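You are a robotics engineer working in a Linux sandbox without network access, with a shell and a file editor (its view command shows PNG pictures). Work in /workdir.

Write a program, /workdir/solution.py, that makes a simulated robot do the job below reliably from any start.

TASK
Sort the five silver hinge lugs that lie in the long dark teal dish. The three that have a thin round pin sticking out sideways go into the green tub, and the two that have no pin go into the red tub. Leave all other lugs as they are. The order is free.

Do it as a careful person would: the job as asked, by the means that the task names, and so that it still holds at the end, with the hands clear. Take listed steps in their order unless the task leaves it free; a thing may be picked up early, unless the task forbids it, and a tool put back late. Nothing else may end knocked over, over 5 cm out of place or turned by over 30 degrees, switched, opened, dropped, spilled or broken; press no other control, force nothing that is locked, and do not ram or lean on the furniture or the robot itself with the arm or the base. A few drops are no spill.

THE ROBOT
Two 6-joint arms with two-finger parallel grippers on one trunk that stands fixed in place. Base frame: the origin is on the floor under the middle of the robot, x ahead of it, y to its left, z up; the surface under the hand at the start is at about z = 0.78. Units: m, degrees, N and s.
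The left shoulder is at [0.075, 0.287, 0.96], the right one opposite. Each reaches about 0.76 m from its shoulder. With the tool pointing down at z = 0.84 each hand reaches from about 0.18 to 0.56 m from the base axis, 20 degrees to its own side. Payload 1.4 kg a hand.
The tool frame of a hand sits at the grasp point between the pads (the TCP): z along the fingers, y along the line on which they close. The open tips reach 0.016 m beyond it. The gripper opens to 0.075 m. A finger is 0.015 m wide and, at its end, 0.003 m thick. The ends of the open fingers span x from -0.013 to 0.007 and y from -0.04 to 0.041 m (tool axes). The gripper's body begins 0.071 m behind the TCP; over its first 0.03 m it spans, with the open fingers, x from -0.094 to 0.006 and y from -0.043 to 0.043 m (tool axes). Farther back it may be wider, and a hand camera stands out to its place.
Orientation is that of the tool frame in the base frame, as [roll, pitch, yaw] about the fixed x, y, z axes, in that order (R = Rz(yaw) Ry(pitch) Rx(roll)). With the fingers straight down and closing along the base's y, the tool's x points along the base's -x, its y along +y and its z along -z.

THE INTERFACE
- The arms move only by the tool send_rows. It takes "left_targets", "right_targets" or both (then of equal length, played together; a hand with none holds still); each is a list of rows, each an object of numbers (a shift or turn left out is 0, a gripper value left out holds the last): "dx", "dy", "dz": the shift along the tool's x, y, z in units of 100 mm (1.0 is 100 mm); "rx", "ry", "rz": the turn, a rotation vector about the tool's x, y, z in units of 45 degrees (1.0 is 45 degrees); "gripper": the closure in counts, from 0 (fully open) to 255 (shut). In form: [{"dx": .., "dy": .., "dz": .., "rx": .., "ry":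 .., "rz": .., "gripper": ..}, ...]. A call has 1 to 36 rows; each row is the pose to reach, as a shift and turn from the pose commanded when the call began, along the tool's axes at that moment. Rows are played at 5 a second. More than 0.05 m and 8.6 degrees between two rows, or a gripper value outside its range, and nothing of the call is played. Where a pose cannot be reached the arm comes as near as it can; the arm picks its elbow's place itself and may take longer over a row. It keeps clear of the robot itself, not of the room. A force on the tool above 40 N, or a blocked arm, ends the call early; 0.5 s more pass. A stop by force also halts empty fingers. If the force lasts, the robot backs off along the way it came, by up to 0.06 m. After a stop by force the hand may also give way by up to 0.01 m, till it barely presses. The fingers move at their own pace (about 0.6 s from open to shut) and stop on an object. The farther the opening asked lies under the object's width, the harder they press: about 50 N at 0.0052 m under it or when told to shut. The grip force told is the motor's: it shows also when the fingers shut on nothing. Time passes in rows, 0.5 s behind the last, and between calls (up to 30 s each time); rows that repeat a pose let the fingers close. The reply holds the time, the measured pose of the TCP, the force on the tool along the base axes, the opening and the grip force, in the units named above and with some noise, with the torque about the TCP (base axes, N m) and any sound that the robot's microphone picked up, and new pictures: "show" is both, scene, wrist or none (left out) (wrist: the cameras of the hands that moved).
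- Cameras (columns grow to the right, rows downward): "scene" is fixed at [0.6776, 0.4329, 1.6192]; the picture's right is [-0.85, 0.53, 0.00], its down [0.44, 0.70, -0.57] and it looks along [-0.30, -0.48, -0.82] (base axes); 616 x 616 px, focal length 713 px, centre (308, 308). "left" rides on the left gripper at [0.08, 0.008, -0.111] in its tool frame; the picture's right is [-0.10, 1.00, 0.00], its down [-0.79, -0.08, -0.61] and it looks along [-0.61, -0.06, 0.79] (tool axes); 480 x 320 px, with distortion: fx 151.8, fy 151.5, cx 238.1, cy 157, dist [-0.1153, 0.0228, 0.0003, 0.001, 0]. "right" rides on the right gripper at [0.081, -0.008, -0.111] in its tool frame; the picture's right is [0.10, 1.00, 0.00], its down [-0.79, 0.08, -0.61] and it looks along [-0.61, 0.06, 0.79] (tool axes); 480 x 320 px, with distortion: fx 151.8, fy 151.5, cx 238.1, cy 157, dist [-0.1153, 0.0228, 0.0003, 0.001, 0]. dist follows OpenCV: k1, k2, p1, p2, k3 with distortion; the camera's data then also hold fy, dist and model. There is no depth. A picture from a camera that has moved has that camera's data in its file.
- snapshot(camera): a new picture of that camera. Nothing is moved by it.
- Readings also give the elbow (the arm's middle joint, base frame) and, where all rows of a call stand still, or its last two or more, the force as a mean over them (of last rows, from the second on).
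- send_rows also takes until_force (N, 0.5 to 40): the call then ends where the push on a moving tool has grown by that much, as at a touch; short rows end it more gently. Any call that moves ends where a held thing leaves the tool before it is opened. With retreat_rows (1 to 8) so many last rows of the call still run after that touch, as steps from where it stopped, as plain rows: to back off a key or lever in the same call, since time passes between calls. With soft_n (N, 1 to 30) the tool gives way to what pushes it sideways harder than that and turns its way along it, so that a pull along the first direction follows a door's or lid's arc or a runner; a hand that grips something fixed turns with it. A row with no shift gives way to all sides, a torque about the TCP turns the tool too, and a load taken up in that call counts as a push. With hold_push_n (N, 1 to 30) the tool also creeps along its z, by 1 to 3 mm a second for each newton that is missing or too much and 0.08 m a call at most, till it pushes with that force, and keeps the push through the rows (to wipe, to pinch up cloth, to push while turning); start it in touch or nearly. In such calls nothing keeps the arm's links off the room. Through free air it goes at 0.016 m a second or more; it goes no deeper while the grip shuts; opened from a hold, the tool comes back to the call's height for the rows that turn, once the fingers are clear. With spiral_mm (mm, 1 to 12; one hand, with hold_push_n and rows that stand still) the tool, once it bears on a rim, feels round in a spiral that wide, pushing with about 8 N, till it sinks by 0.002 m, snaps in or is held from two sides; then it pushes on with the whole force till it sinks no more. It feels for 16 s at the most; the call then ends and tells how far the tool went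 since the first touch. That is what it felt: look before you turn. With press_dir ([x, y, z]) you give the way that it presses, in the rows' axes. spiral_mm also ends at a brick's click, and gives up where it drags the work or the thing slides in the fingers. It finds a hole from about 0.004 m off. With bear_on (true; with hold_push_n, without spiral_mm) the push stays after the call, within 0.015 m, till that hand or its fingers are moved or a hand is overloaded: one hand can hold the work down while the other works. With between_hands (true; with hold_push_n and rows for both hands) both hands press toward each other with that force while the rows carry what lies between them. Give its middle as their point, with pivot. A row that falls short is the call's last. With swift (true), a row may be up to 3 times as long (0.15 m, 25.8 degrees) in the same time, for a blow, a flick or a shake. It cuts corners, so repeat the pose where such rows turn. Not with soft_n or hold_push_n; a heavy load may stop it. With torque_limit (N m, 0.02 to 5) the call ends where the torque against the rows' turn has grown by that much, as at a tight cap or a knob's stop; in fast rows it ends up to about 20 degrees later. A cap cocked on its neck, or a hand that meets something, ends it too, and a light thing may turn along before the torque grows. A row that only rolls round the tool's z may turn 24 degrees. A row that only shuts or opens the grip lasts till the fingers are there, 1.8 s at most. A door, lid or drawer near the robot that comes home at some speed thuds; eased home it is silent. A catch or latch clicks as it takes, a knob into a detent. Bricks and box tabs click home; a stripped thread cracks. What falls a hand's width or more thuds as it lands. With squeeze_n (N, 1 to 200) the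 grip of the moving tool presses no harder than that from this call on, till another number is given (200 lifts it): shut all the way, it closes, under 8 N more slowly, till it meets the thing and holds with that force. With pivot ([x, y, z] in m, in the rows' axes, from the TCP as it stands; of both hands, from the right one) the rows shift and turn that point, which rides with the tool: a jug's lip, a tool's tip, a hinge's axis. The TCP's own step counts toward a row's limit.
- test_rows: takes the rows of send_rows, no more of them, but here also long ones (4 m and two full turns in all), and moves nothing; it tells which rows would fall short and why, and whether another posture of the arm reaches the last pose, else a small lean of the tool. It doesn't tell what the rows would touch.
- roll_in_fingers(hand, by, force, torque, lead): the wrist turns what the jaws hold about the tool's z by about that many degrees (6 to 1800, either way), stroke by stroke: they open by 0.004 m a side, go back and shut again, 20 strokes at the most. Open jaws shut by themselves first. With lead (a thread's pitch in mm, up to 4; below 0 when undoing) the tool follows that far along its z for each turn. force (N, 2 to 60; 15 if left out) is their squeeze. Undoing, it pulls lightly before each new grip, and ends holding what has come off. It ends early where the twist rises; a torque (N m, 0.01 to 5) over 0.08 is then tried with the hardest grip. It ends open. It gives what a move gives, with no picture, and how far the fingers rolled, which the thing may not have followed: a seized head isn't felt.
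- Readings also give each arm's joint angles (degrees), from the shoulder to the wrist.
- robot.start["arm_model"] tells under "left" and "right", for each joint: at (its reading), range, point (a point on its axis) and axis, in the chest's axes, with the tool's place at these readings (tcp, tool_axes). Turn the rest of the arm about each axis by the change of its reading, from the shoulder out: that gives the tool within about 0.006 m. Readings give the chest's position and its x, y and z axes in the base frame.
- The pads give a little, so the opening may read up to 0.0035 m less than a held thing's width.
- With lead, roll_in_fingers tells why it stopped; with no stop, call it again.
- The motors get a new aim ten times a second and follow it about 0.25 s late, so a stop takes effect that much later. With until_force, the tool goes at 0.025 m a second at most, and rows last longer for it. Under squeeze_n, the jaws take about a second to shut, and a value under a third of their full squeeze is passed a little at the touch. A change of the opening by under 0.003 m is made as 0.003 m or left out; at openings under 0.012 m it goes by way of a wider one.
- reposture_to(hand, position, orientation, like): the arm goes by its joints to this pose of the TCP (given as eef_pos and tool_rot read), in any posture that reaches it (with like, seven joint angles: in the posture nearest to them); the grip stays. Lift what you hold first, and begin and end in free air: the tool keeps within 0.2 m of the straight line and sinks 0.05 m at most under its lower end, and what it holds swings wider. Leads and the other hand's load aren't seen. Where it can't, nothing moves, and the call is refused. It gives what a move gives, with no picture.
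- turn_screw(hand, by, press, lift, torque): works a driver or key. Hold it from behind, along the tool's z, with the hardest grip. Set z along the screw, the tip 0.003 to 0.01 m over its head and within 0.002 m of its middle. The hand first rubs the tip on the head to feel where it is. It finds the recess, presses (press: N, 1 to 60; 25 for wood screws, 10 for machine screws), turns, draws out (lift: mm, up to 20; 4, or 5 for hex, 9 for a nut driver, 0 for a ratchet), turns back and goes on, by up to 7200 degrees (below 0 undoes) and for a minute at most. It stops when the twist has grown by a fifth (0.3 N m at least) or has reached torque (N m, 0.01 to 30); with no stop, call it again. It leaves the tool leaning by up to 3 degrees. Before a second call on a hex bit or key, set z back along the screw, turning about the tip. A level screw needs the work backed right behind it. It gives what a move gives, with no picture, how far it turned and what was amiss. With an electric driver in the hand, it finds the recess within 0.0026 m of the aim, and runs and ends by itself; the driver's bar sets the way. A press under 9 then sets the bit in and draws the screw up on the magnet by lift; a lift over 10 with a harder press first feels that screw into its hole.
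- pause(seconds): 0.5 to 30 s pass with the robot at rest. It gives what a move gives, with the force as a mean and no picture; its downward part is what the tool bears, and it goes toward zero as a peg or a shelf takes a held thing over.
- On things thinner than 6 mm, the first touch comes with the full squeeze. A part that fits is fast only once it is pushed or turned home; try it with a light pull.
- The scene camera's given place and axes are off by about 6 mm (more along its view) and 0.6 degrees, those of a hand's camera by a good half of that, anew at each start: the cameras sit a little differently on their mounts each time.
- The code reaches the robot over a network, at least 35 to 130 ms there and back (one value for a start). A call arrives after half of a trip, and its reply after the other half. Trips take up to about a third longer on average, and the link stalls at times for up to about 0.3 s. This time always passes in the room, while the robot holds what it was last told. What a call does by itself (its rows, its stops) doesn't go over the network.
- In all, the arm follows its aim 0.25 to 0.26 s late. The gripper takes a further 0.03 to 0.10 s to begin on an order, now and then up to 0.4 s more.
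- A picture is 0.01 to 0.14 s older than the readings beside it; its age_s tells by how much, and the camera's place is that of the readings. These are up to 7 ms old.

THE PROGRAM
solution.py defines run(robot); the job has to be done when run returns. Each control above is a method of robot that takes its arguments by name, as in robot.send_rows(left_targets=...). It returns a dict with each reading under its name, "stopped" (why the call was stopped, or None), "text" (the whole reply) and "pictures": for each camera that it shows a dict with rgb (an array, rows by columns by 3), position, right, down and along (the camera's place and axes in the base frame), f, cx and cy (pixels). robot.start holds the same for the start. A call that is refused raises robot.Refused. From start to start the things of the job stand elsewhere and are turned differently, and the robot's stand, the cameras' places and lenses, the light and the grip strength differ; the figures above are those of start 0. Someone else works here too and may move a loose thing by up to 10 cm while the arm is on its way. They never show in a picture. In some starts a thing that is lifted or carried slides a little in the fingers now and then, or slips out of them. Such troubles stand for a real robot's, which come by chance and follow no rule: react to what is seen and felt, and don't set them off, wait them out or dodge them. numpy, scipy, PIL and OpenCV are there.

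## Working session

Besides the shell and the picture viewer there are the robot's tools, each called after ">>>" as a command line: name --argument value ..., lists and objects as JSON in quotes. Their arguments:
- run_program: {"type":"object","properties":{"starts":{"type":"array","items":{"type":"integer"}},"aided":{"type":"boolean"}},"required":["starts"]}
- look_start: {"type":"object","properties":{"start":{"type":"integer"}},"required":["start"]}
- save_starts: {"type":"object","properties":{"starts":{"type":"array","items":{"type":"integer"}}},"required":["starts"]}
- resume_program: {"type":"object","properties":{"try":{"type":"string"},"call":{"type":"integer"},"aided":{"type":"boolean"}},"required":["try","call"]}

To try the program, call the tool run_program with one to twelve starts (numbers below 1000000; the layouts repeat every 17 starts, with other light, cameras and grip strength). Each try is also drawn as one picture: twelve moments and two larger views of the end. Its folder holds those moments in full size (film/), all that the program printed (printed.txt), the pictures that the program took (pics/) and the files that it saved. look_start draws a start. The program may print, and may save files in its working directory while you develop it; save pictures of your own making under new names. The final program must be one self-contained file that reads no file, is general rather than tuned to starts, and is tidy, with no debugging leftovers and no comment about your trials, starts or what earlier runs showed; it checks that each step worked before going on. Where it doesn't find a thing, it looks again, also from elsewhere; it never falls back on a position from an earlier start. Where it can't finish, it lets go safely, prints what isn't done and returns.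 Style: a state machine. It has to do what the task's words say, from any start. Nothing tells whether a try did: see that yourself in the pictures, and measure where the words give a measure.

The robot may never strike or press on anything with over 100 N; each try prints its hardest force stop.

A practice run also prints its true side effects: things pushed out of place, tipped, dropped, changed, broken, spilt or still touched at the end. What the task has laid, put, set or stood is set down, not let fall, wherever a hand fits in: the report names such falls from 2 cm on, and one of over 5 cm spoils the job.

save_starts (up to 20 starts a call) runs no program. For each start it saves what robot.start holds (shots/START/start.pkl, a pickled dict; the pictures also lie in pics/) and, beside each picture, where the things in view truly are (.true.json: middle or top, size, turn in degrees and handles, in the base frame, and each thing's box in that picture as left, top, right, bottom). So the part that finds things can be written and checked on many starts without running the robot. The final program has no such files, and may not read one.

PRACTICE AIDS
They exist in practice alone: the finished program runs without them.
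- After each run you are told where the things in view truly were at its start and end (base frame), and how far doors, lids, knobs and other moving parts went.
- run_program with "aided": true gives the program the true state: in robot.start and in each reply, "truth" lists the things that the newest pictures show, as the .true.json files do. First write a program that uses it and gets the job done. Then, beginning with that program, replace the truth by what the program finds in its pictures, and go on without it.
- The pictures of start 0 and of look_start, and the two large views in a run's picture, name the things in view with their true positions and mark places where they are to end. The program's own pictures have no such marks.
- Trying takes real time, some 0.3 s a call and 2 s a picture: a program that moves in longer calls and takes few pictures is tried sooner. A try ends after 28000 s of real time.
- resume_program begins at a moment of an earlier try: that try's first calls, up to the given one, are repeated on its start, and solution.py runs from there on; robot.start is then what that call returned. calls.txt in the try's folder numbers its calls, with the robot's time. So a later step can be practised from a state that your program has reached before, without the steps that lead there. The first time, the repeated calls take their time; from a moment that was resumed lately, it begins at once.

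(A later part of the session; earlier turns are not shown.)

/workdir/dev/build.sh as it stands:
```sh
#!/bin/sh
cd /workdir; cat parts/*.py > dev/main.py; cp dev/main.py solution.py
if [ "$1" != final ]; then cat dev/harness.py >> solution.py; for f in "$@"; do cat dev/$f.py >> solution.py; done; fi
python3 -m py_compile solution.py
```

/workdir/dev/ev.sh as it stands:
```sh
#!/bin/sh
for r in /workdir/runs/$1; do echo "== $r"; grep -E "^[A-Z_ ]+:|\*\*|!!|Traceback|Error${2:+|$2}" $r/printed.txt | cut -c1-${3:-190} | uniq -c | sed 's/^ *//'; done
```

>>> run_program --starts '[30,35,36,43,39,32]' --aided true

```text
start 30: the program ran to its end; ended at 419 s after 213 calls; force stops 0; side effects: none; picture: runs/014_start30/film.png
truly, at the start (base frame, m): hinge lug middle [0.435, 0.034, 0.792], turned -90.0 degrees; good tub middle [0.588, 0.055, 0.807], turned 112.0 degrees; hinge lug middle [0.435, -0.05, 0.792], turned -90.0 degrees; hinge lug middle [0.435, -0.134, 0.792], turned -90.0 degrees; pinless hinge lug middle [0.44, -0.008, 0.792], turned -90.0 degrees; scrap tub middle [0.585, -0.197, 0.807], turned -172.0 degrees; pinless hinge lug middle [0.44, -0.092, 0.792], turned -90.0 degrees; dark teal weighing dish middle [0.44, -0.05, 0.802], turned -90.0 degrees; hinge lug middle [0.488, 0.411, 0.808], turned 158.0 degrees; hinge lug middle [0.494, 0.414, 0.802], turned 34.0 degrees; hinge lug middle [0.491, 0.437, 0.808], turned 80.0 degrees; hinge lug middle [0.512, 0.413, 0.814], turned 107.0 degrees; hinge lug middle [0.48, 0.426, 0.781], turned 114.0 degrees; hinge lug middle [0.497, 0.403, 0.781], turned -154.0 degrees; hinge lug middle [0.495, 0.438, 0.796], turned -36.0 degrees; hinge lug middle [0.532, 0.387, 0.806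], turned -125.0 degrees
truly, at the end (base frame, m): hinge lug middle [0.579, 0.064, 0.792], turned -115.0 degrees; good tub middle [0.588, 0.055, 0.807], turned 112.0 degrees; hinge lug middle [0.598, 0.047, 0.792], turned 168.0 degrees; hinge lug middle [0.556, 0.073, 0.792], turned -130.0 degrees; pinless hinge lug middle [0.58, -0.209, 0.792], turned -92.0 degrees; scrap tub middle [0.585, -0.197, 0.807], turned -172.0 degrees; pinless hinge lug middle [0.556, -0.212, 0.792], turned -91.0 degrees; hinge lug middle [0.488, 0.411, 0.808], turned 158.0 degrees; hinge lug middle [0.491, 0.437, 0.808], turned 80.0 degrees; hinge lug middle [0.494, 0.414, 0.802], turned 34.0 degrees; hinge lug middle [0.48, 0.426, 0.781], turned 114.0 degrees; hinge lug middle [0.497, 0.403, 0.781], turned -154.0 degrees; hinge lug middle [0.512, 0.413, 0.814], turned 107.0 degrees; hinge lug middle [0.495, 0.438, 0.796], turned -36.0 degrees; mirrored hinge lug middle [0.448, 0.484, 0.788], turned -172.0 degrees; hinge lug middle [0.512, 0.445, 0.803], turned 97.0 degrees
truly, parts that move: count key slides from 0 (shut) to 5 (open) mm: -0 at the start, -0 to -0 on the way, -0 at the end; reset key slides from 0 (shut) to 5 (open) mm: -0 at the start, -0 to -0 on the way, -0 at the end
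                                                                                                                                                                                                                                                                                                                                                                                                                                                                                                                                                                                                                                                                                                                                                                                                                                                                                                                                                                                                                                                                                                                                                                                                                                                                                                                                                                                                                                                                                                                                                                                                                                                                                                                                                                                                                                                                                                                                                                                                                                                                                                                                                                                                                                                                                                                                                                                                                                                                  
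END setbacks 0 [(True, 'green tub'), (False, 'red tub'), (True, 'green tub'), (True, 'green tub'), (False, 'red tub')] 684s real

start 35: the program ran to its end; ended at 352 s after 218 calls; force stops 0; side effects: none; picture: runs/014_start35/film.png
truly, at the start (base frame, m): hinge lug middle [0.385, 0.084, 0.792], turned -90.0 degrees; good tub middle [0.538, 0.099, 0.807], turned -173.0 degrees; hinge lug middle [0.385, 0.0, 0.792], turned -90.0 degrees; hinge lug middle [0.385, -0.084, 0.792], turned -90.0 degrees; pinless hinge lug middle [0.39, 0.042, 0.792], turned -90.0 degrees; scrap tub middle [0.563, -0.151, 0.807], turned -96.0 degrees; pinless hinge lug middle [0.39, -0.042, 0.792], turned -90.0 degrees; hinge lug middle [0.44, 0.487, 0.808], turned 80.0 degrees; hinge lug middle [0.438, 0.461, 0.808], turned 158.0 degrees; mirrored hinge lug middle [0.398, 0.534, 0.788], turned -172.0 degrees; hinge lug middle [0.444, 0.464, 0.802], turned 34.0 degrees; hinge lug middle [0.43, 0.477, 0.781], turned 114.0 degrees; hinge lug middle [0.462, 0.463, 0.814], turned 107.0 degrees; hinge lug middle [0.439, 0.518, 0.8], turned 131.0 degrees; dark teal weighing dish middle [0.39, 0.0, 0.802], turned -90.0 degrees; hinge lug middle [0.462, 0.495, 0.803], turned 97.0 degrees
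truly, at the end (base frame, m): hinge lug middle [0.531, 0.093, 0.792], turned -74.0 degrees; good tub middle [0.538, 0.099, 0.807], turned -173.0 degrees; hinge lug middle [0.562, 0.096, 0.792], turned -94.0 degrees; hinge lug middle [0.508, 0.088, 0.792], turned -74.0 degrees; pinless hinge lug middle [0.568, -0.162, 0.792], turned -91.0 degrees; scrap tub middle [0.563, -0.151, 0.807], turned -96.0 degrees; pinless hinge lug middle [0.561, -0.125, 0.792], turned -74.0 degrees; hinge lug middle [0.438, 0.461, 0.808], turned 158.0 degrees; hinge lug middle [0.444, 0.464, 0.802], turned 34.0 degrees; hinge lug middle [0.462, 0.463, 0.814], turned 107.0 degrees; hinge lug middle [0.44, 0.487, 0.808], turned 80.0 degrees; hinge lug middle [0.447, 0.453, 0.781], turned -154.0 degrees; hinge lug middle [0.43, 0.477, 0.781], turned 114.0 degrees; hinge lug middle [0.482, 0.437, 0.806], turned -125.0 degrees; hinge lug middle [0.482, 0.435, 0.796], turned 138.0 degrees; hinge lug middle [0.469, 0.451, 0.793], turned -81.0 degrees
truly, parts that move: count key slides from 0 (shut) to 5 (open) mm: -0 at the start, -0 to -0 on the way, -0 at the end; reset key slides from 0 (shut) to 5 (open) mm: -0 at the start, -0 to -0 on the way, -0 at the end
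                                                                                                                                                                                                                                                                                                                                                                                                                                                                                                                                                                                                                                                                                                                                                                                                                                                                                                                                                                                                                                                                                                                                                                                                                                                                                                                                                                                                                                                                                                                                                                                                                                                                                                                                                                                                                                                                                                                                                                                                                                                                                                                                                                                                                                                                                                                                                                                                                                                                  
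END setbacks 0 [(True, 'green tub'), (True, 'green tub'), (False, 'red tub'), (False, 'red tub'), (True, 'green tub')] 565s real

start 36: the program ran to its end; ended at 416 s after 217 calls; force stops 0; side effects: none; picture: runs/014_start36/film.png
truly, at the start (base frame, m): hinge lug middle [0.435, 0.084, 0.792], turned -90.0 degrees; good tub middle [0.6, 0.132, 0.807], turned -178.0 degrees; hinge lug middle [0.435, 0.0, 0.792], turned -90.0 degrees; hinge lug middle [0.435, -0.084, 0.792], turned -90.0 degrees; pinless hinge lug middle [0.44, 0.042, 0.792], turned -90.0 degrees; scrap tub middle [0.614, -0.058, 0.807], turned -78.0 degrees; pinless hinge lug middle [0.44, -0.042, 0.792], turned -90.0 degrees; dark teal weighing dish middle [0.44, 0.0, 0.802], turned -90.0 degrees; hinge lug middle [0.488, 0.461, 0.808], turned 158.0 degrees; hinge lug middle [0.494, 0.464, 0.802], turned 34.0 degrees; hinge lug middle [0.497, 0.453, 0.781], turned -154.0 degrees; hinge lug middle [0.512, 0.463, 0.814], turned 107.0 degrees; hinge lug middle [0.532, 0.435, 0.796], turned 138.0 degrees; hinge lug middle [0.532, 0.437, 0.806], turned -125.0 degrees; hinge lug middle [0.48, 0.476, 0.781], turned 114.0 degrees; hinge lug middle [0.491, 0.487, 0.808], turned 80.0 degrees
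truly, at the end (base frame, m): hinge lug middle [0.569, 0.123, 0.792], turned -94.0 degrees; good tub middle [0.6, 0.132, 0.807], turned -178.0 degrees; hinge lug middle [0.605, 0.136, 0.792], turned -99.0 degrees; hinge lug middle [0.588, 0.133, 0.791], turned -80.0 degrees; pinless hinge lug middle [0.603, -0.091, 0.792], turned -139.0 degrees; scrap tub middle [0.614, -0.058, 0.807], turned -78.0 degrees; pinless hinge lug middle [0.631, -0.076, 0.792], turned -144.0 degrees; hinge lug middle [0.488, 0.461, 0.808], turned 158.0 degrees; hinge lug middle [0.494, 0.464, 0.802], turned 34.0 degrees; hinge lug middle [0.491, 0.487, 0.808], turned 80.0 degrees; hinge lug middle [0.48, 0.476, 0.781], turned 114.0 degrees; hinge lug middle [0.497, 0.453, 0.781], turned -154.0 degrees; hinge lug middle [0.512, 0.463, 0.814], turned 107.0 degrees; hinge lug middle [0.532, 0.437, 0.806], turned -125.0 degrees; hinge lug middle [0.519, 0.451, 0.793], turned -81.0 degrees; hinge lug middle [0.512, 0.495, 0.803], turned 97.0 degrees
truly, parts that move: count key slides from 0 (shut) to 5 (open) mm: -0 at the start, -0 to -0 on the way, -0 at the end; reset key slides from 0 (shut) to 5 (open) mm: -0 at the start, -0 to -0 on the way, -0 at the end
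                                                                                                                                                                                                                                                                                                                                                                                                                                                                                                                                                                                                                                                                                                                                                                                                                                                                                                                                                                                                                                                                                                                                                                                                                                                                                                                                                                                                                                                                                                                                                                                                                                                                                                                                                                                                                                                                                                                                                                                                                                                                                                                                                                                                                                                                                                                                                                                                                                                                  
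END setbacks 0 [(True, 'green tub'), (True, 'green tub'), (False, 'red tub'), (False, 'red tub'), (True, 'green tub')] 713s real

start 43: the program ran to its end; ended at 443 s after 235 calls; force stops 0; side effects: none; picture: runs/014_start43/film.png
truly, at the start (base frame, m): hinge lug middle [0.435, 0.134, 0.792], turned -90.0 degrees; good tub middle [0.597, 0.162, 0.807], turned -110.0 degrees; hinge lug middle [0.435, 0.05, 0.792], turned -90.0 degrees; hinge lug middle [0.435, -0.034, 0.792], turned -90.0 degrees; pinless hinge lug middle [0.44, 0.092, 0.792], turned -90.0 degrees; scrap tub middle [0.598, -0.039, 0.807], turned 3.0 degrees; pinless hinge lug middle [0.44, 0.008, 0.792], turned -90.0 degrees; dark teal weighing dish middle [0.44, 0.05, 0.802], turned -90.0 degrees; hinge lug middle [0.488, 0.511, 0.808], turned 158.0 degrees
truly, at the end (base frame, m): hinge lug middle [0.607, 0.199, 0.792], turned -100.0 degrees; good tub middle [0.608, 0.211, 0.807], turned -110.0 degrees; hinge lug middle [0.621, 0.231, 0.792], turned -80.0 degrees; hinge lug middle [0.578, 0.186, 0.792], turned -100.0 degrees; pinless hinge lug middle [0.571, -0.05, 0.792], turned -79.0 degrees; scrap tub middle [0.598, -0.039, 0.807], turned 3.0 degrees; pinless hinge lug middle [0.59, -0.061, 0.792], turned -143.0 degrees; hinge lug middle [0.488, 0.511, 0.808], turned 158.0 degrees; hinge lug middle [0.494, 0.514, 0.802], turned 34.0 degrees; hinge lug middle [0.497, 0.503, 0.781], turned -154.0 degrees; hinge lug middle [0.491, 0.537, 0.808], turned 80.0 degrees; hinge lug middle [0.512, 0.513, 0.814], turned 107.0 degrees; hinge lug middle [0.48, 0.526, 0.781], turned 114.0 degrees; hinge lug middle [0.532, 0.487, 0.806], turned -125.0 degrees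; hinge lug middle [0.532, 0.485, 0.796], turned 138.0 degrees; hinge lug middle [0.519, 0.501, 0.793], turned -81.0 degrees
truly, parts that move: count key slides from 0 (shut) to 5 (open) mm: -0 at the start, -0 to -0 on the way, -0 at the end; reset key slides from 0 (shut) to 5 (open) mm: -0 at the start, -0 to -0 on the way, -0 at the end
                                                                                                                                                                                                                                                                                                                                                                                                                                                                                                                                                                                                                                                                                                                                                                                                                                                                                                                                                                                                                                                                                                                                                                                                                                                                                                                                                                                                                                                                                                                                                                                                                                                                                                                                                                                                                                                                                                                                                                                                                                                                                                                                    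                                                                                                                                                                                                                                                                                                                              
END setbacks 1 [(True, 'green tub'), (False, 'red tub'), (False, 'red tub'), (True, 'green tub'), (True, 'green tub')] 760s real

start 39: the program ran to its end; ended at 359 s after 217 calls; force stops 0; side effects: none; picture: runs/014_start39/film.png
truly, at the start (base frame, m): hinge lug middle [0.435, 0.134, 0.792], turned -90.0 degrees; good tub middle [0.598, 0.245, 0.807], turned -169.0 degrees; hinge lug middle [0.435, 0.05, 0.792], turned -90.0 degrees; hinge lug middle [0.435, -0.034, 0.792], turned -90.0 degrees; pinless hinge lug middle [0.44, 0.092, 0.792], turned -90.0 degrees; scrap tub middle [0.61, -0.1, 0.807], turned 16.0 degrees; pinless hinge lug middle [0.44, 0.008, 0.792], turned -90.0 degrees; dark teal weighing dish middle [0.44, 0.05, 0.802], turned -90.0 degrees; reset key middle [0.748, -0.098, 0.826], slid to -0.0 (shut 0.0, open 0.005); count key middle [0.748, -0.066, 0.826], slid to -0.0 (shut 0.0, open 0.005); tub tally counter middle [0.76, -0.08, 0.801], turned -90.0 degrees
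truly, at the end (base frame, m): hinge lug middle [0.59, 0.236, 0.792], turned -94.0 degrees; good tub middle [0.598, 0.245, 0.807], turned -169.0 degrees; hinge lug middle [0.568, 0.229, 0.792], turned -77.0 degrees; hinge lug middle [0.624, 0.254, 0.792], turned -76.0 degrees; pinless hinge lug middle [0.593, -0.104, 0.792], turned -71.0 degrees; scrap tub middle [0.61, -0.1, 0.807], turned 16.0 degrees; pinless hinge lug middle [0.575, -0.134, 0.792], turned -71.0 degrees; hinge lug middle [0.488, 0.511, 0.808], turned 158.0 degrees; hinge lug middle [0.494, 0.514, 0.802], turned 34.0 degrees; hinge lug middle [0.497, 0.503, 0.781], turned -154.0 degrees; hinge lug middle [0.48, 0.527, 0.781], turned 114.0 degrees; hinge lug middle [0.512, 0.513, 0.814], turned 107.0 degrees; hinge lug middle [0.532, 0.487, 0.806], turned -125.0 degrees; hinge lug middle [0.519, 0.501, 0.793], turned -81.0 degrees; hinge lug middle [0.532, 0.485, 0.796], turned 138.0 degrees; hinge lug middle [0.508, 0.515, 0.788], turned -75.0 degrees
truly, parts that move: reset key slides from 0 (shut) to 5 (open) mm: -0 at the start, -0 to -0 on the way, -0 at the end; count key slides from 0 (shut) to 5 (open) mm: -0 at the start, -0 to -0 on the way, -0 at the end
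                                                                                                                                                                                                                                                                                                                                                                                                                                                                                                                                                                                                                                                                                                                                                                                                                                                                                                                                                                                                                                                                                                                                                                                                                                                                                                                                                                                                                                                                                                                                                                                                                                                                                                                                                                                                                                                                                                                                                                                                                                                                                                                                                                                                                                                                                                                                                                                                                                                                  
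END setbacks 0 [(True, 'green tub'), (False, 'red tub'), (False, 'red tub'), (True, 'green tub'), (True, 'green tub')] 562s real

start 32: the program ran to its end; ended at 327 s after 211 calls; force stops 0; side effects: none; picture: runs/014_start32/film.png
truly, at the start (base frame, m): hinge lug middle [0.385, 0.084, 0.792], turned -90.0 degrees; good tub middle [0.549, 0.174, 0.807], turned -110.0 degrees; hinge lug middle [0.385, 0.0, 0.792], turned -90.0 degrees; hinge lug middle [0.385, -0.084, 0.792], turned -90.0 degrees; pinless hinge lug middle [0.39, 0.042, 0.792], turned -90.0 degrees; scrap tub middle [0.551, -0.13, 0.807], turned -106.0 degrees; pinless hinge lug middle [0.39, -0.042, 0.792], turned -90.0 degrees; dark teal weighing dish middle [0.39, 0.0, 0.802], turned -90.0 degrees; hinge lug middle [0.438, 0.461, 0.808], turned 158.0 degrees; hinge lug middle [0.482, 0.435, 0.796], turned 138.0 degrees; hinge lug middle [0.482, 0.437, 0.806], turned -125.0 degrees; hinge lug middle [0.462, 0.463, 0.814], turned 107.0 degrees; hinge lug middle [0.444, 0.464, 0.802], turned 34.0 degrees; hinge lug middle [0.447, 0.453, 0.781], turned -154.0 degrees; hinge lug middle [0.469, 0.451, 0.793], turned -81.0 degrees; hinge lug middle [0.43, 0.476, 0.781], turned 114.0 degrees
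truly, at the end (base frame, m): hinge lug middle [0.552, 0.164, 0.792], turned -94.0 degrees; good tub middle [0.549, 0.174, 0.807], turned -110.0 degrees; hinge lug middle [0.55, 0.201, 0.792], turned -103.0 degrees; hinge lug middle [0.52, 0.149, 0.792], turned -105.0 degrees; pinless hinge lug middle [0.541, -0.148, 0.792], turned -90.0 degrees; scrap tub middle [0.551, -0.13, 0.807], turned -106.0 degrees; pinless hinge lug middle [0.561, -0.117, 0.792], turned -160.0 degrees; hinge lug middle [0.462, 0.463, 0.814], turned 107.0 degrees; hinge lug middle [0.447, 0.453, 0.781], turned -154.0 degrees; hinge lug middle [0.482, 0.437, 0.806], turned -125.0 degrees; hinge lug middle [0.482, 0.435, 0.796], turned 138.0 degrees; hinge lug middle [0.469, 0.451, 0.793], turned -81.0 degrees; hinge lug middle [0.483, 0.444, 0.785], turned -127.0 degrees; hinge lug middle [0.481, 0.469, 0.795], turned 115.0 degrees; hinge lug middle [0.496, 0.443, 0.795], turned 113.0 degrees; hinge lug middle [0.486, 0.481, 0.782], turned 35.0 degrees
truly, parts that move: count key slides from 0 (shut) to 5 (open) mm: -0 at the start, -0 to -0 on the way, -0 at the end; reset key slides from 0 (shut) to 5 (open) mm: -0 at the start, -0 to -0 on the way, -0 at the end
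                                                                                                                                                                                                                                                                                                                                                                                                                                                                                                                                                                                                                                                                                                                                                                                                                                                                                                                                                                                                                                                                                                                                                                                                                                                                                                                                                                                                                                                                                                                                                                                                                                                                                                                                                                                                                                                                                                                                                                                                                                                                                                                                                                                                                                                                                                                                                                                                                                                                  
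END setbacks 0 [(True, 'green tub'), (False, 'red tub'), (False, 'red tub'), (True, 'green tub'), (True, 'green tub')] 514s real
```

```bash
cd /workdir && dev/ev.sh '014*' | cut -c1-150 | head -30; for d in runs/014*; do grep -o 'width 0.0[0-9]*$' $d/printed.txt | cut -c7- | tr '\n' ' '; echo; done; dev/build.sh final; tail -5 solution.py; cp solution.py dev/final_v1.py
```

```text
== /workdir/runs/014_start30
== /workdir/runs/014_start32
== /workdir/runs/014_start35
== /workdir/runs/014_start36
1    ** MISREAD P+15 [ 4.6 -0.9 18.5] 38 up[-0.5  0.5 -0.7] g127 m0.78 hinge lug 24
1    ** MISREAD P+2 [1.5 8.3 9.3] -49 up[1. 0. 0.] g46 m0.85 hinge lug 24
1    ** MISREAD P+12 [ 4.2 -0.  19.3] 39 up[-0.4  0.5 -0.7] g137 m0.79 hinge lug 24
1    ** MISREAD P+2 [-8.8  9.4 10. ] -75 up[-0.  -1.  -0.1] g39 m0.80 hinge lug 24
== /workdir/runs/014_start39
== /workdir/runs/014_start43
1    ** TRUE MOVE 12 inspect good tub [11. 49.  0.] 0.0
1 CARRY: the green tub is no longer where it was
0.0088 0.0087 0.0089 0.0089 0.0088 
0.0089 0.0089 0.0089 0.0096 0.0089 
0.0089 0.0089 0.0089 0.0089 0.0089 
0.009 0.0087 0.0087 0.009 0.009 
0.0087 0.009 0.009 0.0087 0.009 
0.009 0.009 0.009 0.0087 0.009 
        self.hand.rise(TRAVEL_Z)


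def run(robot):
    Sorter(robot).run()
```

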